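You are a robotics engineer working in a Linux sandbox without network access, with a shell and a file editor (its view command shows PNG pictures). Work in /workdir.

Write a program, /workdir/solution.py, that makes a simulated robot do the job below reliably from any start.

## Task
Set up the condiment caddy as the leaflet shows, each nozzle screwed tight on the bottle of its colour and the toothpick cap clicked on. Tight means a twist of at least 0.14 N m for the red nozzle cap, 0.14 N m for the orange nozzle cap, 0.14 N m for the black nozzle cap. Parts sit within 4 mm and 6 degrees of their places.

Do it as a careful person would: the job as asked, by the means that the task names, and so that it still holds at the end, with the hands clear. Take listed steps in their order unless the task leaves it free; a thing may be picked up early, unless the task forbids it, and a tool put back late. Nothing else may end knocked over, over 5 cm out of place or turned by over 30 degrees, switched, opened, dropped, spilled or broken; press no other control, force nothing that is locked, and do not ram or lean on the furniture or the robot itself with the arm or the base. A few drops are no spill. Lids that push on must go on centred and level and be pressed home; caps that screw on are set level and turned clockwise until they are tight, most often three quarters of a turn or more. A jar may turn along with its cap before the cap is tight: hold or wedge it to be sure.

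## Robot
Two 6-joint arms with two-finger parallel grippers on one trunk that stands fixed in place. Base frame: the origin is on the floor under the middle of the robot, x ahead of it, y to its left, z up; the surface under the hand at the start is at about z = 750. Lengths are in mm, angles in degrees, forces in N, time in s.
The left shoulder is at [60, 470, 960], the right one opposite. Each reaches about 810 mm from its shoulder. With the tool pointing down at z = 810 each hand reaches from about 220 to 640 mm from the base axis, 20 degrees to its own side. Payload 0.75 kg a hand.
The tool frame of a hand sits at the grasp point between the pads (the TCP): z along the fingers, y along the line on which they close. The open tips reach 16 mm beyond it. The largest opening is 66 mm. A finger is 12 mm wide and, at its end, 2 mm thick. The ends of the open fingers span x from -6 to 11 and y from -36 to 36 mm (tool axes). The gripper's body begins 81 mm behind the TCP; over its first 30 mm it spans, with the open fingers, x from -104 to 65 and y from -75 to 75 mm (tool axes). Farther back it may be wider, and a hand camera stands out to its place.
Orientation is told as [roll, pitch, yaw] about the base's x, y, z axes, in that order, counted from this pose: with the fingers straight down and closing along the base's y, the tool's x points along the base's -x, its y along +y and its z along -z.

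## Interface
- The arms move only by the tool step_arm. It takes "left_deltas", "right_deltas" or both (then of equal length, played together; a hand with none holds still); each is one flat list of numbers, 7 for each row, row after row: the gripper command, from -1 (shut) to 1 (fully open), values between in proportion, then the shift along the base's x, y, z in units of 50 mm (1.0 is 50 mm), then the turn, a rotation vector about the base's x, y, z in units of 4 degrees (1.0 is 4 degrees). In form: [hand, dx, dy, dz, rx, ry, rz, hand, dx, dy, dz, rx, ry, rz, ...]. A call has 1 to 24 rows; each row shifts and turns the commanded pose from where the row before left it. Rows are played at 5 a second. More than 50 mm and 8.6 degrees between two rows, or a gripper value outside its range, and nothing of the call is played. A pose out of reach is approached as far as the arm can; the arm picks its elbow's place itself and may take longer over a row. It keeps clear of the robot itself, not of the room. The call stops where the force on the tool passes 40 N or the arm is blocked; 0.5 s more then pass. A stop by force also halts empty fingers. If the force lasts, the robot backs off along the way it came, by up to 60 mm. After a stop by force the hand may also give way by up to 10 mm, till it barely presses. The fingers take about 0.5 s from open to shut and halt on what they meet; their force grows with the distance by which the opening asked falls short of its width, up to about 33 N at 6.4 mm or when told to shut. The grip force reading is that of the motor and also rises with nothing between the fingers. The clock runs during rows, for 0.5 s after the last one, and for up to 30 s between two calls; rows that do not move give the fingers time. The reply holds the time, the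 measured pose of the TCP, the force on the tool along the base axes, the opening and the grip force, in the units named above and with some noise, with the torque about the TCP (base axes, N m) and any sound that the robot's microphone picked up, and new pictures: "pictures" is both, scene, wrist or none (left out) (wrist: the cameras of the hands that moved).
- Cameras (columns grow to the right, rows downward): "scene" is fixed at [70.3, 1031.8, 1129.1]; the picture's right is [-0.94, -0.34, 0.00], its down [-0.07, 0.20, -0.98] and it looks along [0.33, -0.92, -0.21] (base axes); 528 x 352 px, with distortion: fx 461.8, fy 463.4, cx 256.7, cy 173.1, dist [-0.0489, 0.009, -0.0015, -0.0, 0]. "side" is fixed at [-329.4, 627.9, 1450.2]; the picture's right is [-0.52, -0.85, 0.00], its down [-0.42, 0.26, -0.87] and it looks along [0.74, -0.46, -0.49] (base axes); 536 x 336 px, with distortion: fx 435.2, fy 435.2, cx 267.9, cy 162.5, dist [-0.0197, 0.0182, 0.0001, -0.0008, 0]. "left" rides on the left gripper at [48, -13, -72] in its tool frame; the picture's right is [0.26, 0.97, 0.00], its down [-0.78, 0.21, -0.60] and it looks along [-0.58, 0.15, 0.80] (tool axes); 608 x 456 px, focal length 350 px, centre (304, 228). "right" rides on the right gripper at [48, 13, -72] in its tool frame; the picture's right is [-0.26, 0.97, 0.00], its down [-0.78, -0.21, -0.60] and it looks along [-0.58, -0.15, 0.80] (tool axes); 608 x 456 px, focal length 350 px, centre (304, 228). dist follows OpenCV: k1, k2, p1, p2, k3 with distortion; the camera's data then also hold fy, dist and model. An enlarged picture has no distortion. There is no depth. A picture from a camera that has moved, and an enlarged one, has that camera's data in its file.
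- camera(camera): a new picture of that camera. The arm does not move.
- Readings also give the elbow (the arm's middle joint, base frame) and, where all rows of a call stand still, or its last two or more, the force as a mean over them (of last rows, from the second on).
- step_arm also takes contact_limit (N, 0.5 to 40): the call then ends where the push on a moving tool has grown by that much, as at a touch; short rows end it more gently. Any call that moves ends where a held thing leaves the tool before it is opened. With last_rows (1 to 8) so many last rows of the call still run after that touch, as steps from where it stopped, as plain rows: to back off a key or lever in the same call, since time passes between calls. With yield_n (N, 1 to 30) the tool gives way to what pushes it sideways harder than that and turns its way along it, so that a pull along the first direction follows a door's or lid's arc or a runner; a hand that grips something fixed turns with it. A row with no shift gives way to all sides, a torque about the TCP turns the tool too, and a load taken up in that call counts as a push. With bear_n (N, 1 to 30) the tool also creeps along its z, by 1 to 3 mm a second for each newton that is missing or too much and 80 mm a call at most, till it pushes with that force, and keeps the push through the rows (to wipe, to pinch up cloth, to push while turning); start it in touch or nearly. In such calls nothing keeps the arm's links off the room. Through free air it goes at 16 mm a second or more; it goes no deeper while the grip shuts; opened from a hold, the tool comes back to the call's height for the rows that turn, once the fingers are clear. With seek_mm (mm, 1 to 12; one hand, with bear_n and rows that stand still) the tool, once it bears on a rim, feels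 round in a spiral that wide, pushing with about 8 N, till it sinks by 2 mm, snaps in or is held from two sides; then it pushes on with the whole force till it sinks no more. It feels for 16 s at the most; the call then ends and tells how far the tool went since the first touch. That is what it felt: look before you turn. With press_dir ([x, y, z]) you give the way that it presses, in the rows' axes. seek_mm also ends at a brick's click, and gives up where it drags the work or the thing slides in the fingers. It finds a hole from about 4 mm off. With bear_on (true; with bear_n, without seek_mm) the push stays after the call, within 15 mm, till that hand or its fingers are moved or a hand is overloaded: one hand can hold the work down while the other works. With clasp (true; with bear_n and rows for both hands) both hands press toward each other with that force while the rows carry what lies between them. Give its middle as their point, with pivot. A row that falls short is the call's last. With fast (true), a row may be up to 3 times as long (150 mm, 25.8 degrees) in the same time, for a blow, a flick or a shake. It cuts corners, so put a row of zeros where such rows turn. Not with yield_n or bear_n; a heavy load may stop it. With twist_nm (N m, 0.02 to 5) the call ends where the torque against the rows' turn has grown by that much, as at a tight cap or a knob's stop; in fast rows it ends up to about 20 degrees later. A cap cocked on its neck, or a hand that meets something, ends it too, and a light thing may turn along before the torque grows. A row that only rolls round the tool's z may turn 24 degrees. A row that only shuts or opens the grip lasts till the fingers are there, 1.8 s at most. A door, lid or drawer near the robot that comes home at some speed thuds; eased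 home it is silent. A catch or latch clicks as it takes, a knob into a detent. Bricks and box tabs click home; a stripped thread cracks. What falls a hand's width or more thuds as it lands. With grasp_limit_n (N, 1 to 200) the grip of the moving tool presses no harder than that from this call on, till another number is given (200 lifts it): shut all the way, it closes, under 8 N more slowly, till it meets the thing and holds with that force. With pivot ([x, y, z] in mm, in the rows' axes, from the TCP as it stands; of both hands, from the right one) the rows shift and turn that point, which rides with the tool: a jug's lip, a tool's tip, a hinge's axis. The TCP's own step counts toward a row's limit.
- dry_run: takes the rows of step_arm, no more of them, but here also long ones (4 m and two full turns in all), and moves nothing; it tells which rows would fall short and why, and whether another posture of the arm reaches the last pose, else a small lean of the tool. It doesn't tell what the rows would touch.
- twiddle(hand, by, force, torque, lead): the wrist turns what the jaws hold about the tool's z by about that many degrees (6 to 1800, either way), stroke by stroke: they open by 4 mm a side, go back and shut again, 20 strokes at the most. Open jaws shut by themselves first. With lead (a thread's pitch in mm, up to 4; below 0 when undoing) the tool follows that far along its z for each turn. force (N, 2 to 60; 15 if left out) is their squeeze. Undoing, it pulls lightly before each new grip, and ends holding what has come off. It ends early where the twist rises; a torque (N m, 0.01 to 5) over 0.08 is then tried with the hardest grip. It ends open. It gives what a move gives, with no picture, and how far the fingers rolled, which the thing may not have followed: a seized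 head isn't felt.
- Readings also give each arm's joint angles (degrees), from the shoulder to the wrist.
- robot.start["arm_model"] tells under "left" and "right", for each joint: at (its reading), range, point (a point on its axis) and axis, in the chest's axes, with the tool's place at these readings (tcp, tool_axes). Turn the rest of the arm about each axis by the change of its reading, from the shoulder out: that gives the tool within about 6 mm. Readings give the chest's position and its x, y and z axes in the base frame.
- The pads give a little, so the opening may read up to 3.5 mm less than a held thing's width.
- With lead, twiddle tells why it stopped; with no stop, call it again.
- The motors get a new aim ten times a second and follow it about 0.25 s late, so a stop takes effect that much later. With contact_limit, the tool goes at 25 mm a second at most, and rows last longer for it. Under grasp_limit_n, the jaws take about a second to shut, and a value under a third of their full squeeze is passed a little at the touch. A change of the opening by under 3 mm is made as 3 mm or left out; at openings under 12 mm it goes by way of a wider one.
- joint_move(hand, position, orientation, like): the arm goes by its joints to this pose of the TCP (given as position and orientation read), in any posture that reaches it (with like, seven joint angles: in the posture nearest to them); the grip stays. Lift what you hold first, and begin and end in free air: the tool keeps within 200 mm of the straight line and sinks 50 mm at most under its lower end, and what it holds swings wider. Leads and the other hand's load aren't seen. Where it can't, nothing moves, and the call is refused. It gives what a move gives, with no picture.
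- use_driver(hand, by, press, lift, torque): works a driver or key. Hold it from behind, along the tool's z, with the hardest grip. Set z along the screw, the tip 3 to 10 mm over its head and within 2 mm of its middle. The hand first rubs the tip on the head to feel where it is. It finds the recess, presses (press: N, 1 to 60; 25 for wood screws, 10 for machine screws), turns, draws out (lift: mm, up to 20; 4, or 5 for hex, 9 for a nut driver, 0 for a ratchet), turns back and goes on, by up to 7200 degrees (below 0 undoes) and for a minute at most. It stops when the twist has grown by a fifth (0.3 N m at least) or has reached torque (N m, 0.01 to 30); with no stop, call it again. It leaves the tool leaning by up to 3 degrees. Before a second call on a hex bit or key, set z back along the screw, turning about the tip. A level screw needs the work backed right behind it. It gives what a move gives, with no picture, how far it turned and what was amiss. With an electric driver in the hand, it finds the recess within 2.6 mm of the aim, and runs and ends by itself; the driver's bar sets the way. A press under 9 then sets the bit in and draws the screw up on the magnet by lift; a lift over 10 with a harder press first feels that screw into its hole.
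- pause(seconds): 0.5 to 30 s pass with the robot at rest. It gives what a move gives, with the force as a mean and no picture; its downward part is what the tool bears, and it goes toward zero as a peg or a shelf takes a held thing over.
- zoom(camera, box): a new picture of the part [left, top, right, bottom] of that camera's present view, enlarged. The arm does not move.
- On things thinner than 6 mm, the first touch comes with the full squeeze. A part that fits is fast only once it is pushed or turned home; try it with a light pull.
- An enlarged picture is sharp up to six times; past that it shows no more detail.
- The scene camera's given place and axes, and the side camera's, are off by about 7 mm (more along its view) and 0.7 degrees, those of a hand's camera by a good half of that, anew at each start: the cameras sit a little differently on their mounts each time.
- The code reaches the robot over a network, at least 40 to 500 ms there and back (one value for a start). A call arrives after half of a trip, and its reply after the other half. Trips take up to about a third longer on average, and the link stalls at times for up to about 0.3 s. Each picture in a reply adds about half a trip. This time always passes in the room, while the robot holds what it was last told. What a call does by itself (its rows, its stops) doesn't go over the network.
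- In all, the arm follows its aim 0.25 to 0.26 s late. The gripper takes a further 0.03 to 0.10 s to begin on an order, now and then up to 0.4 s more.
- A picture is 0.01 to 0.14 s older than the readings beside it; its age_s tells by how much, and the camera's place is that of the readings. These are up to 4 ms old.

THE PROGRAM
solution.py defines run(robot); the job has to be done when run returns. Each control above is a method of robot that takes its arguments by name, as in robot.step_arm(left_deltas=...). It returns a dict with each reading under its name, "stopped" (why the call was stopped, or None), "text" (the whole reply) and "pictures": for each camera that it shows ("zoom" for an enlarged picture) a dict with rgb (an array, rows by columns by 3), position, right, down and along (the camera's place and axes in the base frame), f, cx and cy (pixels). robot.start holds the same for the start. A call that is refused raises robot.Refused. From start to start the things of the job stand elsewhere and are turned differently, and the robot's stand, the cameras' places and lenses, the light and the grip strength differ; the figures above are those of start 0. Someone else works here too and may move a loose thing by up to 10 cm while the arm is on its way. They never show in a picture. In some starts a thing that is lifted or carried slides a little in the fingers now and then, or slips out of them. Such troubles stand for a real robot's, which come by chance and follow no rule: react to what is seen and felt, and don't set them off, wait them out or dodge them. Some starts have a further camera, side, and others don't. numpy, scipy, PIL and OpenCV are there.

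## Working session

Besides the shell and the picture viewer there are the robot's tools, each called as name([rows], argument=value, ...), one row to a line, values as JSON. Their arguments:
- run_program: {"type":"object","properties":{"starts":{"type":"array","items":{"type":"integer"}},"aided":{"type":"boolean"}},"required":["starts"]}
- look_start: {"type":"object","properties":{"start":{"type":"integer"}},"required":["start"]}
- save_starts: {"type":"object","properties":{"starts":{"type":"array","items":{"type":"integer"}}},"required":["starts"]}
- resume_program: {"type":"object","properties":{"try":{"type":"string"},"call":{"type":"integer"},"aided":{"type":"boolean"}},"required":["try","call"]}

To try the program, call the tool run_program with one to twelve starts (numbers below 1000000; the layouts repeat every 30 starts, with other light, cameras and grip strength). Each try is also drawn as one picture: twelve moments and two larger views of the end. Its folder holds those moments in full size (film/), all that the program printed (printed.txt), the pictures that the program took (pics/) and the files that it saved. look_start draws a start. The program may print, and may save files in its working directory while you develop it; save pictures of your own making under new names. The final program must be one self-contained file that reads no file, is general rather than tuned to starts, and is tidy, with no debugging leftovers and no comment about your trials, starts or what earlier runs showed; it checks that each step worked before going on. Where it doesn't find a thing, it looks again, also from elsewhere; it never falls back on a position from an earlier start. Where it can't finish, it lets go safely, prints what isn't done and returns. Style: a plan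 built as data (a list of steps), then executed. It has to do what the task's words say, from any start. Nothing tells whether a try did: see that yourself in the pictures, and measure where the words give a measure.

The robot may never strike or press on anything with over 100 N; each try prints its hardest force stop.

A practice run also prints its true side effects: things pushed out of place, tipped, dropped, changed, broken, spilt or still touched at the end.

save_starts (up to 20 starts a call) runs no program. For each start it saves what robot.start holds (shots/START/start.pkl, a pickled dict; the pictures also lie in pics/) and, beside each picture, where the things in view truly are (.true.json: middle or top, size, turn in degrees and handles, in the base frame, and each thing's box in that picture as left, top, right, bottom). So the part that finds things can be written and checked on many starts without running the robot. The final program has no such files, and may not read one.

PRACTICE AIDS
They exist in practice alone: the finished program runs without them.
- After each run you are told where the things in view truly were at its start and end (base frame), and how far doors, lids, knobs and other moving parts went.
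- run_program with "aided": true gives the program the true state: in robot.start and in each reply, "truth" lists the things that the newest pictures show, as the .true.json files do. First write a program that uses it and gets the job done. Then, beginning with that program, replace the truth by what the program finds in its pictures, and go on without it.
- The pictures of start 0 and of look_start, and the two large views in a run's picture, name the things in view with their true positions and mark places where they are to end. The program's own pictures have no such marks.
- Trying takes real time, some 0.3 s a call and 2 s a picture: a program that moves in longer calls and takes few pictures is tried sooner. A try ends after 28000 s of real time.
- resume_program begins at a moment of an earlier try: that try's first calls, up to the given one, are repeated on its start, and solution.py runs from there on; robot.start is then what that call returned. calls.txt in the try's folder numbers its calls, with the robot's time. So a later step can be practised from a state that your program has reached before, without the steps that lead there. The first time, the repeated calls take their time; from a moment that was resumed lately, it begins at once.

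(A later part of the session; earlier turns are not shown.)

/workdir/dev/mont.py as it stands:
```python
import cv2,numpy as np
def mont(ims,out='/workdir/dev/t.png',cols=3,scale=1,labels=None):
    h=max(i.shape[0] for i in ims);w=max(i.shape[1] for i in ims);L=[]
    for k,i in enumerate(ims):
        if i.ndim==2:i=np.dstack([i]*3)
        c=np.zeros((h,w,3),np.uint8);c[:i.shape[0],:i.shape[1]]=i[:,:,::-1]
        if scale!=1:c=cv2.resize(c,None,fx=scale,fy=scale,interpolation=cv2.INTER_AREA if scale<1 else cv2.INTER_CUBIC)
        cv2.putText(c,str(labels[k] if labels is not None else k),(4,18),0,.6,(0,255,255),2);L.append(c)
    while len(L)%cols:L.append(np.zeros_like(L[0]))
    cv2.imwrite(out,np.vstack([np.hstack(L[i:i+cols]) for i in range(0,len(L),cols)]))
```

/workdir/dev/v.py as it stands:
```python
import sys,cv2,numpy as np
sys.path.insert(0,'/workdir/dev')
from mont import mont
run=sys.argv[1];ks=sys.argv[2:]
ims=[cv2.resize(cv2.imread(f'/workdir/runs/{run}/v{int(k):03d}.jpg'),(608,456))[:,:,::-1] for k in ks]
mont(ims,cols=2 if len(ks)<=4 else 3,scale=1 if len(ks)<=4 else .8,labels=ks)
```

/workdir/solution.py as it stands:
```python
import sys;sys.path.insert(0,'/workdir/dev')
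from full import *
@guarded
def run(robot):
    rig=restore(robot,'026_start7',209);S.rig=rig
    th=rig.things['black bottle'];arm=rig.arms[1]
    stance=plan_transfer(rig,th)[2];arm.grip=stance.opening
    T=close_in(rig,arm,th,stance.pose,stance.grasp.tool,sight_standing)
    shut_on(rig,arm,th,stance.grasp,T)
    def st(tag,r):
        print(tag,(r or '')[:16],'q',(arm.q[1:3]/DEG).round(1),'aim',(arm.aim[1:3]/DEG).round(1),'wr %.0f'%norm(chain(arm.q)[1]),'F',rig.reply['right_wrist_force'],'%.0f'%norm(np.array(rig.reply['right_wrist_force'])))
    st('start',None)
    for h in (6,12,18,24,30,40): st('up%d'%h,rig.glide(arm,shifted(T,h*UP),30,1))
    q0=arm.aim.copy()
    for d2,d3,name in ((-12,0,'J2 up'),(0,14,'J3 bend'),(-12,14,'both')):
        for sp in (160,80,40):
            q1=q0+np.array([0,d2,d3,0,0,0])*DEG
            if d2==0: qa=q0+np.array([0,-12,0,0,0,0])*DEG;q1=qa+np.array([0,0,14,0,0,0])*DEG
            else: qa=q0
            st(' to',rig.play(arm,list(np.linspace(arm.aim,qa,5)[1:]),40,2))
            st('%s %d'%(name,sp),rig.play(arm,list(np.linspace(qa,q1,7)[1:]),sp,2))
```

```bash
cd /workdir; awk '$1>=404 && $1<=424' runs/026_start7/log.txt | cut -c1-150 | grep -v "  v1"; echo;  awk '$1>=116 && $1<=140' runs/026_start10/log.txt | cut -c1-150 | grep -v "  v0"; echo; awk '$1>=122 && $1<=143' runs/026_start14/log.txt | cut -c1-150 | grep -v "  v0"; cat dev/rw.py | head -20
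```

```text
 408   722  settled [1.2 0.2 0.3]
 410   727   wiggled 1.5 h 1.8 miss [ 0.1 -0.1 -0.5] F [-6.8, -5.1, 2.8] M [0.1, -0.3, 0.0] op 33.0
 410   727  lowered -2 True h 1.8 miss [ 0.1 -0.1 -0.5] F [-6.8, -5.1, 2.8] M [0.1, -0.3, 0.0] op 33.0
 411   727  lined [1.3 2.1 4.8] true off seat [0.4 1.2 1.1] tilt 6.0 yaw -74.0
 413   734  watch [-73. 333. 163.] 0.3s
 415   734  lined [ 0.9 24.1  1.1] true off seat [-0.1 -0.6 24. ] tilt 1.0 yaw -74.0
 416   736  settled [0.4 0.3 0.4]
 417   737  lowered -2 True h 0.4 miss [0.2 0.3 2.4] F [0.4, 0.6, 5.9] M [-0.19, 0.27, -0.06] op 33.0
 419   737  lined [0.3 0.4 0.3] true off seat [0. 0. 0.] tilt 0.0 yaw -74.0
 419   737  let go miss [0.2 0.3 2.4] F [0.4, 0.6, 5.9] M [-0.19, 0.27, -0.06] op 33.0
 424   742  CHECK orange nozzle True [0.1 0.  0. ] true off seat [0. 0. 0.] tilt 0.0 yaw -75.0
 424   742  STROKES orange nozzle 1.8 ('right', 120, 25) 0.3s

 118   238  settled [ 0.6 -1.1  1.8]
 120   243   wiggled 1.5 h 24.9 miss [-0.2 -3.3 -1.2] F [-18.0, -6.4, 5.0] M [0.0, -0.11, -0.16] op 22.6
 121   247   wiggled 2.5 h 24.2 miss [-0.4 -2.  -0.7] F [-16.7, -6.0, 6.0] M [-0.03, -0.16, -0.14] op 22.6
 122   251   wiggled 3.5 h 23.3 miss [-1.6 -2.4 -0.9] F [-17.5, -5.5, 4.4] M [0.03, -0.13, -0.17] op 22.6
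 122   251  lowered 18.0 False h 23.3 miss [-1.6 -2.4 -0.9] F [-17.5, -5.5, 4.4] M [0.03, -0.13, -0.17] op 22.6
 123   251  lined [ 2.8 23.5  3.4] true off seat [ 5.  -1.6 22.9] tilt 4.0 yaw -1.0
 125   258  watch [-237.  165.  133.] 0.2s
 127   258  lined [ 3.3 45.9  1.9] true off seat [ 3.4 -0.5 45.9] tilt 1.0 yaw 0.0
 130   263  settled [0.5 1.  0.6]
 132   268   wiggled 1.5 h 17.5 miss [-1.7 -2.6 -7.8] F [-7.0, -3.0, 2.9] M [0.07, 0.17, 0.02] op 22.6
 132   268  lowered 18.0 True h 17.5 miss [-1.7 -2.6 -7.8] F [-7.0, -3.0, 2.9] M [0.07, 0.17, 0.02] op 22.6
 133   270  lowered -2 True h -0.1 miss [ 0.4 -0.4  1.8] F [-3.5, -3.5, 8.2] M [-0.28, 0.15, 0.11] op 22.6
 135   270  lined [2.7 0.4 0.7] true off seat [-0.7  2.3 -0.1] tilt 2.0 yaw 0.0
 135   270  let go miss [ 0.4 -0.4  1.8] F [-3.5, -3.5, 8.2] M [-0.28, 0.15, 0.11] op 22.6
 140   275  CHECK tissue box True [2.3 0.  0.3] true off seat [-1.8  1.3 -0.1] tilt 0.0 yaw 0.0
 140   275  CHECKPOINT 
 140   275  PLAN lid 1.9 R tilt 40 z20 x0 op 36 at [ 437. -436.  750.] seat R tilt 40 z20 x0 op 30 at [570. -12. 804.] 0s

 123   289   wiggled 1.0 h 20.3 miss [ 0.4  0.2 -1.5] F [-9.2, -8.2, 3.4] M [0.21, -0.12, -0.02] op 41.8
 124   293   wiggled 2.0 h 20.2 miss [ 0.4  0.1 -0.1] F [-9.1, -8.1, 6.1] M [0.1, -0.11, 0.0] op 41.8
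 124   293  lowered -2 False h 20.2 miss [ 0.4  0.1 -0.1] F [-9.1, -8.1, 6.1] M [0.1, -0.11, 0.0] op 41.8
 125   293  lined [ 0.6 21.6  1.7] true off seat [-0.3 -0.4 22. ] tilt 1.0 yaw 149.0
 127   302  watch [ 36. 267. 148.] 0.5s
 129   302  lined [ 3.1 42.8  0. ] true off seat [-3. -2. 43.] tilt 0.0 yaw 149.0
 134   313  settled [-0.8  1.   0.6]
 135   314  lowered 18.0 True h 19.6 miss [-0.   1.   1.6] F [0.6, 2.2, 3.0] M [-0.1, 0.24, -0.05] op 41.8
 136   316  lowered -2 True h 0.2 miss [0.2 1.1 2.2] F [0.0, 0.6, 5.1] M [-0.34, 0.16, 0.0] op 41.8
 138   316  lined [0.7 0.2 0.2] true off seat [1. 0. 0.] tilt 0.0 yaw 149.0
 138   316  let go miss [0.2 1.1 2.2] F [0.0, 0.6, 5.1] M [-0.34, 0.16, 0.0] op 41.8
 143   323  CHECK cup True [1. 0. 0.] true off seat [ 1. -1.  0.] tilt 0.0 yaw 149.0
 143   323  CHECKPOINT 
 143   323  PLAN lid 0.5 R tilt 0 z20 x0 op 36 at [ 379. -294.  750.] seat R tilt 0 z20 x0 op 30 at [ 516. -136.  804.] 0s
import sys,pickle,numpy as np
np.set_printoptions(precision=2,suppress=True,linewidth=200,floatmode='fixed',sign=' ')
R=pickle.load(open('/workdir/runs/%s/raw.pkl'%sys.argv[1],'rb'));D=np.pi/180
for r in R:
    if int(sys.argv[2])<=r['n']<=int(sys.argv[3]):
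        print(r['n'],r['arm'][0],len(r['cmd']),'q',(r['q']/D).round(1),'cmd-q',(r['cmd'][-1]-r['q'])/D,'bias',r['bias']/D,'s',r['sense'].round().astype(int),'S' if r['stop'] else '')
```

```bash
cd /workdir; python3 dev/rw.py 026_start14 549 562 | cut -c1-200; python3 dev/rw.py 026_start14 126 134 | cut -c1-200
```

```text
549 r 1 q [58.00 53.40 63.20 -2.40 43.50  0.10] cmd-q [ 0.36 -0.95 -0.53 -0.93  0.29  0.08] bias [ 0.11 -0.47  0.04 -0.72  0.10  0.15] s [ 1  1 -1  1 -1  1] 
550 r 6 q [58.00 50.40 62.90 -2.70 46.70  0.10] cmd-q [ 0.32 -2.66 -0.60 -0.87  0.79  0.22] bias [ 0.11 -0.47  0.04 -0.72  0.10  0.15] s [ 1 -1 -1  0  1  1] 
552 r 18 q [32.20 48.20 38.30 -5.20 73.20  5.90] cmd-q [ 0.37 -0.08 -2.28 -0.83  1.52 -0.19] bias [ 0.11 -0.47  0.04 -0.72  0.10  0.15] s [ 1  1 -1 -1  1  1] 
553 r 5 q [32.40 48.40 42.50 -5.20 68.60  5.70] cmd-q [ 0.28 -0.79 -0.83 -0.57  0.57 -0.29] bias [ 0.27  0.37 -1.64 -0.44  1.27 -0.31] s [ 1  0  1 -1 -1  1] 
555 r 6 q [32.20 50.10 44.60 -4.80 66.20  5.00] cmd-q [ 0.06 -0.48 -0.96 -0.41  0.96 -0.16] bias [ 0.18  0.79 -0.95 -0.18  0.73 -0.41] s [-1  1  1  0 -1 -1] 
556 r 2 q [32.10 49.20 43.80 -4.40 68.20  5.50] cmd-q [ 0.69 -2.37 -2.67 -0.34  1.56  0.39] bias [ 0.14  0.05 -1.07 -0.21  1.08 -0.01] s [ 1 -1 -1  1  1  1] 
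557 r 7 q [32.20 49.40 45.30 -4.90 66.20  5.70] cmd-q [ 0.02 -0.51 -1.82 -0.50  1.39 -0.55] bias [ 0.14  0.05 -1.07 -0.21  1.08 -0.01] s [-1  1  1 -1 -1 -1] 
558 r 2 q [32.20 49.50 42.30 -4.40 69.20  5.70] cmd-q [ 0.61 -2.77 -1.71 -0.19  0.82  0.02] bias [ 0.12 -0.02 -1.68 -0.14  1.40 -0.19] s [ 1 -1 -1  1  1  1] 
559 r 7 q [32.20 49.50 43.90 -4.50 66.90  5.10] cmd-q [ 0.04 -0.67 -1.03 -0.86  0.96 -0.17] bias [ 0.12 -0.02 -1.68 -0.14  1.40 -0.19] s [-1  1  1 -1 -1 -1] 
560 r 2 q [32.20 49.50 42.30 -4.40 69.00  5.80] cmd-q [ 0.63 -2.81 -1.53 -0.42  0.90  0.10] bias [ 0.13 -0.12 -1.42 -0.31  1.26 -0.03] s [ 1 -1 -1  1  1  1] 
561 r 7 q [32.20 49.30 44.50 -4.80 66.80  5.70] cmd-q [-0.05 -0.59 -1.32 -0.64  0.92 -0.65] bias [ 0.13 -0.12 -1.42 -0.31  1.26 -0.03] s [-1  1  1 -1 -1 -1] 
562 r 4 q [32.20 49.50 46.20 -4.80 64.40  5.70] cmd-q [ 0.01 -0.38 -1.08 -0.70  0.99 -0.53] bias [ 0.13 -0.12 -1.42 -0.31  1.26 -0.03] s [-1  1  1 -1 -1 -1] 
126 r 6 q [42.10 43.50 61.20 -1.80 54.10 -1.70] cmd-q [ 0.12 -2.32  0.03 -0.69 -0.06  0.65] bias [-0.14  0.14 -0.40 -0.29  0.15  0.24] s [-1 -1  1  1  1 -1] 
127 l 22 q [-25.50  39.70  54.70 -34.60  71.00  98.60] cmd-q [-0.07 -0.98  0.21 -0.17 -0.76  0.28] bias [ 0.00  0.00  0.00  0.00  0.00  0.00] s [-1  1 -1 -1 -1  1] 
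130 r 5 q [42.00 44.00 62.20 -1.80 52.50 -1.50] cmd-q [ 0.46 -0.48 -0.21 -0.88 -0.35  1.02] bias [ 0.22 -0.23 -0.09 -0.61 -0.27  0.94] s [-1  1  1  1 -1 -1] 
131 r 2 q [43.00 43.60 61.00 -1.70 53.80 -0.30] cmd-q [ 0.39 -2.33 -0.79 -0.68  0.29  0.93] bias [ 0.52 -0.10 -0.31 -0.78 -0.17  1.27] s [ 1 -1 -1  1  1  1] 
132 r 6 q [42.80 44.00 61.70 -2.30 52.40 -0.40] cmd-q [ 0.01 -0.42  0.02 -0.77 -0.15  0.29] bias [ 0.52 -0.10 -0.31 -0.78 -0.17  1.27] s [-1  1  1 -1 -1 -1] 
133 r 2 q [42.80 43.70 61.00 -1.50 54.20 -0.60] cmd-q [ 0.30 -2.33 -0.67 -0.62  0.02  0.77] bias [ 0.23 -0.05 -0.17 -0.51 -0.02  0.79] s [ 1 -1 -1  1  1  1] 
134 r 6 q [42.50 44.10 61.80 -1.90 52.70 -1.10] cmd-q [ 0.03 -0.42  0.02 -0.93 -0.30  0.47] bias [ 0.23 -0.05 -0.17 -0.51 -0.02  0.79] s [-1  1  1 -1 -1 -1] 
```

```bash
cd /workdir; awk '$1>=514 && $1<=530' runs/026_start7/log.txt | cut -c1-170 | head -20; for s in 10 14 22 26; do grep -E "PLAN (handle|card)|ONWARD (handle|card)|shut (handle|card)" runs/026_start$s/log.txt | cut -c1-150; done; python3 dev/v.py 026_start7 $(awk '$1>=514 && $1<=521' runs/026_start7/log.txt | grep -o " v[0-9][0-9][0-9]" | tr -d ' v' | tr '\n' ' ')
```

```text
 514   892   v144 jar 0.77/13 d [-0.1 -0.5 -0. ] [ 0. -0. -0.] err [-0.5  0.2 -0. ]
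 514   892   v144 jar cap 0.92/56 d [-0.  -0.7 -0.2] [-0.   0.1 -0. ] err [-0.4 -0.  -0.2]
 514   892  CHECK jar cap True [ 0.7 -1.   0. ] true off seat [ 0.  0. -1.] tilt 0.0 yaw -8.0
 514   892  CHECKPOINT 
 514   892  PLAN handle 18.3 L tilt 5 z101 x45 op 32 at [764. 141. 782.] hands R tilt 25 z101 x-45 op 32 at [400. -18. 861.] 1s
 517   899  v145 handle 0.44/174 0.34/144 0.26/203 d [ 5.2 14.4 -0.3] [-0.3  0.1  0.3] err [ 8.  14.4 -0.3]
 519   902  v146 handle 0.51/151 0.40/133 0.33/178 d [ 6.1 14.4 -0.3] [-0.3 -0.4  0.3] err [ 8.4 14.3 -0.3]
 520   904  settled [-0.4  0.4  0.1]
 521   905    MOVED handle [708.0, 163.0, 813.0] 0 -> [719.0, 158.0, 816.0] 12
 521   905    MOVED card [662.0, 182.0, 793.0] 0 -> [680.0, 178.0, 794.0] 7
 521   905  shut_on raised the handle is not where it should be
 521   905   RECOVER the handle is not where it should be False
 522   906     MOVED handle [719.0, 158.0, 816.0] 12 -> [721.0, 158.0, 813.0] 4
 525   910  LOCATE handle
 530   920    Traceback (most recent call last):
 547   936  PLAN handle 10.6 L tilt 35 z101 x45 op 32 at [687. 147. 761.] hands R tilt 30 z101 x-45 op 32 at [400.   4. 859.] 1s
 558   955  shut handle miss [ 1.6 -1.6  1. ] F [-20.3, 5.3, 1.5] M [-0.23, 0.07, 0.18] op 12.1
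 560   956  ONWARD handle hands R tilt 30 z101 x-45 op 32 at [399.   4. 859.] 0.6 0s
 570   975  shut handle miss [ 0.4  0.3 -2.5] F [-6.2, -6.5, 0.3] M [-0.12, 0.16, -0.03] op 11.7
 575   982  ONWARD handle seat R tilt 30 z101 x-45 op 21 at [ 537. -106.  758.] 1.0 0s
 597  1016  PLAN card 5.1 L tilt 40 z57 x18 op 24 at [611. 146. 758.] hands R tilt 30 z57 x-18 op 24 at [400.   5. 973.] 0s
 600  1026  PLAN card 5.9 L tilt 50 z57 x18 op 24 at [627. 145. 758.] hands R tilt 30 z57 x-18 op 24 at [400.  10. 974.] 0s
 612  1042  shut card miss [ 0.5 -1.7  0.4] F [-9.8, 3.5, 2.7] M [0.11, 0.16, -0.26] op 3.1
 614  1044  ONWARD card hands R tilt 30 z57 x-18 op 24 at [400.  10. 974.] 0.7 0s
 626  1063  shut card miss [ 0.1 -0.7  1.4] F [-6.3, -6.9, 0.2] M [-0.03, 0.12, 0.04] op 3.1
 631  1070  ONWARD card seat R tilt 30 z57 x-18 op 18 at [ 536. -107.  854.] 0.4 0s
 650  1296  PLAN handle 12.4 L tilt 50 z101 x45 op 32 at [720. 220. 765.] seat L tilt 50 z101 x45 op 21 at [560. -44. 758.] 1s
 656  1310  shut handle miss [ 3.2 -0.4  4.1] F [8.0, 0.6, 5.0] M [-0.08, 0.48, -0.25] op 11.6
 658  1313  ONWARD handle seat L tilt 47 z101 x45 op 21 at [560. -44. 758.] 2.6 0s
 681  1357  PLAN card 6.1 L tilt 40 z57 x18 op 24 at [632. 222. 758.] hands R tilt 40 z57 x-18 op 24 at [400.   0. 903.] 0s
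 512   904  PLAN handle 7.6 L tilt 30 z101 x0 op 32 at [614. 216. 759.] hands R tilt 35 z101 x45 op 32 at [330.  18. 928.] 1s
 519   918  shut handle miss [0.6 0.5 1.9] F [2.2, -2.2, 5.2] M [-0.06, 0.33, 0.12] op 11.6
 521   919  ONWARD handle hands R tilt 30 z101 x45 op 32 at [331.  23. 929.] 0.4 0s
 530   937  shut handle miss [-0.2  0.3 -0.8] F [-2.2, -5.7, 0.4] M [0.37, -0.14, -0.07] op 11.6
 535   945  ONWARD handle seat R tilt 32 z101 x45 op 26 at [497. -88. 758.] 1.1 0s
 555   975  PLAN card 3.4 L tilt 50 z57 x-18 op 24 at [560. 249. 758.] seat L tilt 50 z57 x-18 op 18 at [497. -89. 854.] 0s
 558   984  PLAN card 3.4 L tilt 50 z57 x-18 op 24 at [567. 245. 758.] seat L tilt 50 z57 x-18 op 18 at [497. -89. 854.] 0s
 568   998  shut card miss [-0.1 -0.3 -0.7] F [-2.7, 1.6, 3.6] M [0.09, 0.17, 0.21] op 2.7
 570  1000  ONWARD card seat L tilt 50 z57 x-18 op 18 at [497. -89. 854.] 1.5 0s
 470   988  PLAN handle 7.7 L tilt 30 z101 x0 op 32 at [627. 224. 759.] hands R tilt 35 z101 x45 op 32 at [400.  18. 928.] 1s
 479  1008  shut handle miss [0.4 0.  2.6] F [-7.0, 2.5, 2.6] M [0.21, 0.34, -0.18] op 11.5
 481  1010  ONWARD handle hands R tilt 30 z101 x45 op 32 at [400.  23. 929.] 0.4 1s
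 489  1030  shut handle miss [ 0.  -1.6 -0.2] F [-2.0, -3.6, 2.1] M [0.1, 0.05, 0.06] op 11.5
 494  1038  ONWARD handle seat R tilt 28 z101 x45 op 21 at [479. -78. 758.] 1.1 0s
 515  1075  PLAN card 2.0 L tilt 50 z57 x0 op 24 at [564. 239. 758.] seat L tilt 50 z57 x0 op 18 at [479. -77. 854.] 0s
 518  1086  PLAN card 2.0 L tilt 50 z57 x0 op 24 at [573. 236. 758.] seat L tilt 50 z57 x0 op 18 at [479. -77. 854.] 0s
 524  1097  shut card miss [ 1.5 -0.1  0.1] F [1.5, 0.8, 4.4] M [0.07, 0.18, -0.21] op 2.9
 526  1099  ONWARD card seat L tilt 50 z57 x0 op 18 at [479. -77. 854.] 1.1 0s
```

```bash
cd /workdir && wc -l src/*.py && cat build.sh
```

```text
    36 src/00_head.py
    79 src/10_geometry.py
   110 src/20_shapes.py
   178 src/25_parts.py
   176 src/30_arm.py
   216 src/40_edges.py
   164 src/45_find.py
   288 src/50_motion.py
   142 src/60_calibrate.py
   147 src/65_search.py
   351 src/70_plan.py
   319 src/80_skills.py
   121 src/85_fasten.py
   139 src/90_job.py
  2466 total
#!/bin/bash
# concatenates src/*.py into dev/sol.py; "build.sh final" also writes solution.py
cd /workdir; cat src/*.py > dev/sol.py
[ "$1" = final ] && cp dev/sol.py solution.py
exit 0
```

```bash
cd /workdir && cat src/00_head.py src/10_geometry.py src/20_shapes.py src/25_parts.py
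```

```text
"""Sets up the condiment caddy with two arms, guided by the hand cameras.

Lengths are in mm and angles in radians; a pose is a 4 x 4 matrix in the base frame.
"""
import contextlib
import copy
import functools
import itertools
import re
from dataclasses import dataclass, field

import cv2
import numpy as np
from scipy.optimize import least_squares
from scipy.spatial import ConvexHull
from scipy.spatial.distance import cdist
from scipy.spatial.transform import Rotation

DEG = np.pi / 180
TABLE = 750.0
UP = np.array([0.0, 0.0, 1.0])
RANDOM = np.random.default_rng(0)


class Trouble(Exception):
    """A step did not go as it should."""


class Lost(Trouble):
    """A thing is not where it was taken to be."""

    def __init__(self, thing):
        super().__init__(f"the {thing.name} is not where it should be")
        self.thing = thing


# ---------------------------------------------------------------- geometry

def rot(vector):
    return cv2.Rodrigues(np.asarray(vector, float))[0]


def rotvec(R):
    return Rotation.from_matrix(R).as_rotvec()


def rx(a):
    c, s = np.cos(a), np.sin(a)
    return np.array([[1, 0, 0], [0, c, -s], [0, s, c]])


def ry(a):
    c, s = np.cos(a), np.sin(a)
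    return np.array([[c, 0, s], [0, 1, 0], [-s, 0, c]])


def rz(a):
    c, s = np.cos(a), np.sin(a)
    return np.array([[c, -s, 0], [s, c, 0], [0, 0, 1]])


def pose(R=None, p=(0, 0, 0)):
    T = np.eye(4)
    if R is not None:
        T[:3, :3] = R
    T[:3, 3] = p
    return T


def inverse(T):
    return pose(T[:3, :3].T, -T[:3, :3].T @ T[:3, 3])


def apply(T, points):
    return np.asarray(points, float) @ T[:3, :3].T + T[:3, 3]


def shifted(T, shift):
    return pose(T[:3, :3], T[:3, 3] + shift)


def turned(T, R, about):
    return pose(R @ T[:3, :3], about + R @ (T[:3, 3] - about))


def norm(v):
    return np.linalg.norm(v, axis=-1)


def unit(v):
    return v / np.maximum(np.linalg.norm(v, axis=-1, keepdims=True), 1e-9)


def angle(a, b):
    return np.arccos(np.clip(unit(a) @ unit(b), -1, 1))


def wrap(a, period=2 * np.pi):
    return (a + period / 2) % period - period / 2


def heading(v):
    return np.arctan2(v[1], v[0])


def swing(a, b):
    """The shortest rotation that takes direction a to direction b."""
    return rot(unit(np.cross(a, b)) * angle(a, b))


def blend(A, B, t):
    R = rot(t * rotvec(B[:3, :3] @ A[:3, :3].T)) @ A[:3, :3]
    return pose(R, A[:3, 3] + t * (B[:3, 3] - A[:3, 3]))


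# ---------------------------------------------------------------- shapes

def ring(z, hx, hy=None, corner=None, x=0.0, y=0.0):
    """A level rectangle with rounded corners, or a circle if only hx is given."""
    if hy is None:
        a = np.arange(48) * 7.5 * DEG
        return np.c_[x + hx * np.cos(a), y + hx * np.sin(a), np.full(48, z)]
    points = []
    for quarter, (sx, sy) in enumerate([(1, 1), (-1, 1), (-1, -1), (1, -1)]):
        for a in (quarter + np.linspace(0, 1, 7 if corner else 1)) * np.pi / 2:
            points.append([x + sx * (hx - corner) + corner * np.cos(a),
                           y + sy * (hy - corner) + corner * np.sin(a), z])
    return np.array(points)


def lathe(*profile):
    return np.vstack([ring(z, radius) for z, radius in profile])


def hexagonal(radius, rounding, zs):
    """An upright hexagonal bar with rounded edges, two of them on the y axis."""
    return np.array([rz(k * 60 * DEG) @ (rz(a * DEG) @ [0, rounding, z] + [0, radius, 0])
                     for k, a, z in itertools.product(range(6), (-30, 0, 30), zs)])


def box(xs, ys, zs):
    return np.array(list(itertools.product(xs, ys, zs)), float)


def slab(outline, half):
    """An outline in x and z, made thick along y."""
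    return np.array([[x, y, z] for x, z in outline for y in (-half, half)], float)


def samples(a, b, step):
    """Points along a segment, each with the piece of the segment that it stands for."""
    n = max(1, int(round(norm(b - a) / step)))
    return a + (np.arange(n)[:, None] + 0.5) / n * (b - a), np.tile((b - a) / n, (n, 1))


def bounding_block(corners):
    """Middle, half sizes and corner radius of an upright rounded box around a solid."""
    low, high = corners.min(axis=0), corners.max(axis=0)
    middle, half = (low + high) / 2, (high - low) / 2
    diagonal = abs(corners - middle)[:, :2].sum(axis=1).max()
    return np.r_[middle, half, min((half[0] + half[1] - diagonal) / (2 - np.sqrt(2)), *half[:2])]


def slices(corners):
    """A solid in three layers if it narrows much toward its top, else whole."""
    levels = np.unique(corners[:, 2])
    knee, top = (corners[corners[:, 2] == z] for z in levels[-2:])
    if len(levels) < 3 or np.ptp(knee[:, 0]) - np.ptp(top[:, 0]) < 10:
        return [corners]
    waist = (knee[:, None] + top).reshape(-1, 3) / 2
    return [corners[corners[:, 2] < levels[-1]], np.vstack([knee, waist]), np.vstack([waist, top])]


class Shape:
    """A union of convex solids, with the lines on it that a camera may see.

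    marks are closed lines on the surface, each with the normal of the face that it lies on.
    """

    def __init__(self, solids, marks=(), step=2.5):
        self.solids, self.planes, lines = solids, [], []
        for corners in solids:
            hull = ConvexHull(corners)
            normals = hull.equations[:, :3]
            self.planes.append(np.unique(hull.equations.round(3), axis=0))
            for face, neighbours in enumerate(hull.neighbors):
                for k, other in enumerate(neighbours):
                    if face < other and normals[face] @ normals[other] < 0.9999:
                        a, b = corners[np.delete(hull.simplices[face], k)]
                        lines.append((a, b, normals[face], normals[other],
                                      normals[face] @ normals[other] < 0.6))
        for loop, normal in marks:
            for a, b in zip(loop, np.roll(loop, 1, axis=0)):
                lines.append((a, b, normal, normal, True))
        pieces = [samples(a, b, step) for a, b, *_ in lines]
        counts = [len(points) for points, _ in pieces]
        self.points = np.vstack([points for points, _ in pieces])
        self.tangents = np.vstack([tangents for _, tangents in pieces])
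        self.left, self.right, self.sharp = (
            np.repeat([line[k] for line in lines], counts, axis=0) for k in (2, 3, 4))
        self.corners = corners = np.vstack(solids)
        self.low, self.high = corners.min(axis=0), corners.max(axis=0)
        self.middle = (self.low + self.high) / 2
        self.radius = norm(corners - self.middle).max()
        cells = np.unique((self.points / 9).round(), axis=0, return_index=True)[1]
        self.skin = self.points[cells]
        self.blocks = np.array([bounding_block(part) for solid in solids for part in slices(solid)])

    def hides(self, points, eye, shrink):
        """Which points are hidden from the eye; all in the shape's own frame."""
        hidden = np.zeros(len(points), bool)
        rays = eye - points
        along = np.clip(((self.middle - points) * rays).sum(1) / (rays * rays).sum(1), 0, 1)
        near = np.flatnonzero(
            norm(points + along[:, None] * rays - self.middle) < self.radius + abs(shrink))
        for planes in self.planes if len(near) else ():
            height = points[near] @ planes[:, :3].T + planes[:, 3] + shrink
            slope = rays[near] @ planes[:, :3].T
            crossing = -height / np.where(abs(slope) < 1e-9, 1e-9, slope)
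            enter = np.where(slope < 0, crossing, 0).max(axis=1)
            leave = np.where(slope >= 0, crossing, 1).min(axis=1)
            hidden[near] |= np.maximum(enter, 0) < np.minimum(leave, 1)
        return hidden


# ---------------------------------------------------------------- the things of the job

CADDY_TOP, CADDY_FLOOR = 34.0, 8.0
POCKETS = {
    "pot": (-92, 44, 28.15), "cup": (-16, 44, 23.2), "tissue box": (78, 44, 39.4, 13.4, 0),
    "red bottle": (-99, -44, 24.2, 24.2, 0), "orange bottle": (-33, -44, 24.2, 24.2, 0),
    "black bottle": (33, -44, 24.2, 24.2, 0), "jar": (99, -44, 17.2),
    "handle": (0, 0, 100, 6.65, 0)}
CADDY = Shape([box((-135, 135), (-80, 80), (0, CADDY_TOP))],
              [(ring(CADDY_TOP, *size, x=x, y=y), UP) for x, y, *size in POCKETS.values()])
POT = Shape([lathe((0, 24.5), (3, 27), (52, 27))], [(ring(52, 24.5), UP)])
LID = Shape([lathe((0, 21), (6, 21)), lathe((6, 27.5), (9, 27.5)),
             lathe((13.5, 8), (25, 8), (26.2, 7))])
CUP = Shape([lathe((0, 19.5), (3, 22), (90, 22))], [(ring(90, 19.5), UP)])
TISSUE_BOX = Shape([np.vstack([ring(z, 38 - cut, 12 - cut, 3.2 - cut) for z, cut in
                               [(0, 3), (0.9, 0.9), (3, 0), (59.3, 0), (61.4, 0.9), (62.3, 3)]])])
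BOTTLE = Shape([np.vstack([ring(0, 20.2, 20.2, 5.6), ring(3, 23, 23, 8.4), ring(90, 23, 23, 8.4),
                           ring(104, 13.3, 13.3, 5)]), lathe((104, 13), (120, 13))])
JAR = Shape([lathe((0, 14), (2, 16), (62, 16))])
JAR_CAP = Shape([lathe((0, 19), (13.5, 19), (15, 17.4))])
NOZZLE = Shape([lathe((0, 17.1), (14.6, 17.1), (20.4, 5.4)), lathe((20.4, 5.4), (44, 3))],
               [(ring(0, 15), -UP)])
HANDLE = Shape([slab([(-99, 0), (99, 0), (99, 40), (58, 68), (-58, 68), (-99, 40)], 6),
                box((42, 58), (-6, 6), (68, 90)), box((-58, -42), (-6, 6), (68, 90)),
                box((-58, 58), (-6, 6), (90, 110))], [(ring(110, 16.2, 2.7, 0), UP)])
CARD = Shape([box((-28, 28), (-2, 2), (14, 70)), box((-15, 15), (-2, 2), (0, 14))])
BUNDLE = Shape([hexagonal(11.9, 3, (0, 200)), hexagonal(12.4, 3, (110, 135))], step=5)
RACK = Shape([box((-17, 17), (-66, 18), (0, 22)), box((-55, 55), (-10, 10), (0, 8))])
IN_RACK = pose(p=(0, -50, 0))  # the card's pose beside the handle
LEAFLET = Shape([box((-212, 212), (0, 3), (0, 301))])
LEAFLET_STAND = Shape([box((-212, 212), (40, 200), (0, 60)), box((-212, 212), (110, 200), (0, 180))],
                      step=999)
LEAFLET_LEAN = rx(-30 * DEG)
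DECK = Shape([box((-300, 180), (-600, 600), (773, 843))], step=999)
WALL = Shape([box((-300, 1000), (-100, 0), (0, 1600))], step=999)
NOT_YET_SEEN = [(Shape([box((190, 900), (-620, 520), (750, 880))], step=999), np.eye(4)),
                (Shape([box((-450, 450), (0, 200), (0, 330))], step=999),
                 pose(rz(-90 * DEG) @ LEAFLET_LEAN, (570, -200, TABLE)))]


@dataclass
class Grip:
    """A point of a thing where the fingers may close on it: along its y, turned by spin.

    bite: how far the fingertips may reach past the point
    """
    z: float
    width: float
    x: float = 0.0
    bite: float = 12.0
    spin: float = 0.0
    cost: float = 0.0


@dataclass(eq=False)
class Thing:
    """A thing, its own z pointing up as it stands in the finished caddy.

    paint: for each of its colours, points at which it shows that colour
    period: the turn about z after which it looks the same (0 if it is round)
    rests: how it may be turned when found on the table; falls: how, after a fall
    base, seat: what it goes on or into, and its pose there
    depth: how far it is lowered from first meeting its base until it is seated
    sink: how much farther it goes when it is screwed or pressed home
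    slack: how exactly it must be lined up with its seat
    topple: from how far off upright it falls onto its foot (None if it cannot stand)
    """
    name: str
    shape: Shape
    paint: dict
    period: float = 0.0
    rests: tuple = (np.eye(4),)
    falls: tuple = ()
    base: "Thing" = None
    seat: np.ndarray = None
    depth: float = 0.0
    sink: float = 0.0
    grips: tuple = ()
    slack: float = 2.0
    topple: float = 0.0
    pose: np.ndarray = None
    seated: bool = False
    on_base: np.ndarray = None
    last_seen: np.ndarray = None
    taken_from: np.ndarray = None
    confirmed: bool = False
    fastened: bool = False
    turned: float = 0.0

    @property
    def middle(self):
        return apply(self.pose, self.shape.middle)

    @property
    def goal(self):
        return self.base.pose @ self.seat

    @property
    def mouth(self):
        """Points around the rim of the thing's seat."""
        return apply(self.goal, ring(self.depth + 2, *(self.shape.high[:2] + 4), 0))

    def dots(self, count=30):
        """Some points all over the thing."""
        return apply(self.pose, self.shape.skin[::1 + len(self.shape.skin) // count])

    def variants(self, T):
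        """The poses that look the same as this one."""
        step = self.period or 15 * DEG
        if not self.period and abs(T[2, 2]) < 0.8:
            T = T @ pose(rz(heading(-T[2, :2])))
        return [T @ pose(rz(k * step)) for k in range(round(2 * np.pi / step))]

    def nearest(self, T, like):
        """The pose that looks the same as T and is turned least from another."""
        R = T[:3, :3].T @ like[:3, :3]
        turn = np.arctan2(R[1, 0] - R[0, 1], R[0, 0] + R[1, 1])
        return T @ pose(rz(turn - wrap(turn, self.period) if self.period else turn))


def catalogue():
    """The things of the job by name, the most striking first."""
    things = {}

    def add(name, shape, paint, grips=(), base="caddy", height=CADDY_FLOOR,
            depth=CADDY_TOP - CADDY_FLOOR, **more):
        x, y = POCKETS.get(name, (0, 0))[:2]
        things[name] = Thing(name, shape, paint, base=things[base] if grips else None,
                             seat=pose(p=(x, y, height)), depth=depth, grips=grips, **more)

    def across(z, width, x, bite=12.0):
        return [Grip(z, width, k * x, bite, cost=0.4 * abs(k)) for k in (0, -1, 1)]

    def core(half, *zs):
        return box((-half, half), (-half, half), zs)

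    def laid(shape, R):
        low = (shape.corners @ R.T)[:, 2].min()
        return pose(R, np.r_[-(R @ shape.middle)[:2], -low])

    def tumbled(shape, *turns):
        return tuple(laid(shape, turn) for turn in turns)

    on_side, on_face, on_head = ry(90 * DEG), rx(90 * DEG), ry(180 * DEG)
    in_rack = dict(period=180 * DEG, rests=(pose(p=(0, 0, 8)),), slack=1.0, topple=None)
    by_neck = [Grip(114, 26, bite=7, spin=k * 15 * DEG, cost=3) for k in range(6)]
    add("caddy", CADDY, {"beech": box((-129, -66, 0, 66, 129), (-75, -14, 75), [CADDY_TOP])},
        period=360 * DEG)
    add("leaflet", LEAFLET, {"paper": box(np.linspace(-200, 200, 7), [0], (8, 28, 110))},
        period=360 * DEG, rests=(pose(rz(-90 * DEG) @ LEAFLET_LEAN, (0, 0, 2)),))
    add("handle", HANDLE, {"brown": np.vstack([box((-90, -60, 0, 60, 90), [0], (22, 38)),
                                               box((-48, 0, 48), [0], (60, 100))])},
        across(101, 12, 45, 9), falls=tumbled(HANDLE, on_face), **in_rack)
    add("card", CARD, {"pale": box((-23, 0, 23), [0], (20, 42, 65))}, across(57, 4, 18, 8),
        "handle", 96, 14, falls=tumbled(CARD, on_face), **in_rack)
    for colour in ("red", "orange", "black"):
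        add(colour + " bottle", BOTTLE, {colour: core(16, 72, 86)}, [Grip(78, 46), *by_neck],
            period=90 * DEG, falls=tumbled(BOTTLE, on_side))
    add("tissue box", TISSUE_BOX, {"teal": box((-31, 0, 31), (-7, 7), (8, 56))}, across(47, 24, 20),
        period=180 * DEG, falls=tumbled(TISSUE_BOX, on_face, on_side))
    add("jar", JAR, {"sky": core(8, 8, 32, 56)}, [Grip(48, 32), Grip(15, 32, cost=3)],
        falls=tumbled(JAR, on_side))
    add("pot", POT, {"relish": core(5, 38), "pale": core(16, 14, 50)}, [Grip(42, 54)],
        falls=tumbled(POT, on_side))
    add("lid", LID, {"pale": ring(8, 21)[::6], "green": core(2, 20)}, [Grip(20, 16)], "pot", 46, 6)
    add("cup", CUP, {"grey": core(10, 90), "line": ring(90, 20.7)[::4]}, [Grip(73, 44)], falls=tumbled(CUP, on_side))
    add("jar cap", JAR_CAP, {"blue": core(9, 8)}, [Grip(9.5, 38)], "jar", 54.5, 7.5, sink=1, slack=1.2,
        falls=tumbled(JAR_CAP, on_head))
    add("chopsticks", BUNDLE, {"green": core(5, 8, 50, 95, 150, 192), "pale": core(3, 122)},
        [Grip(z, 30, bite=5.5, cost=abs(z - 125) / 100) for z in (125, 150, 178, 85)],
        "cup", 3, 87, rests=tumbled(BUNDLE, on_side), slack=2.0, topple=None)
    for colour in ("red", "orange", "black"):
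        add(colour + " nozzle", NOZZLE, {colour: np.vstack([core(8, 4, 12), core(1, 28)])},
            [Grip(9.5, 34, bite=8)], colour + " bottle", 114, 6, sink=6, slack=1.2, topple=31 * DEG,
            rests=(laid(NOZZLE, ry(115.7 * DEG)), np.eye(4)))
    return things
```

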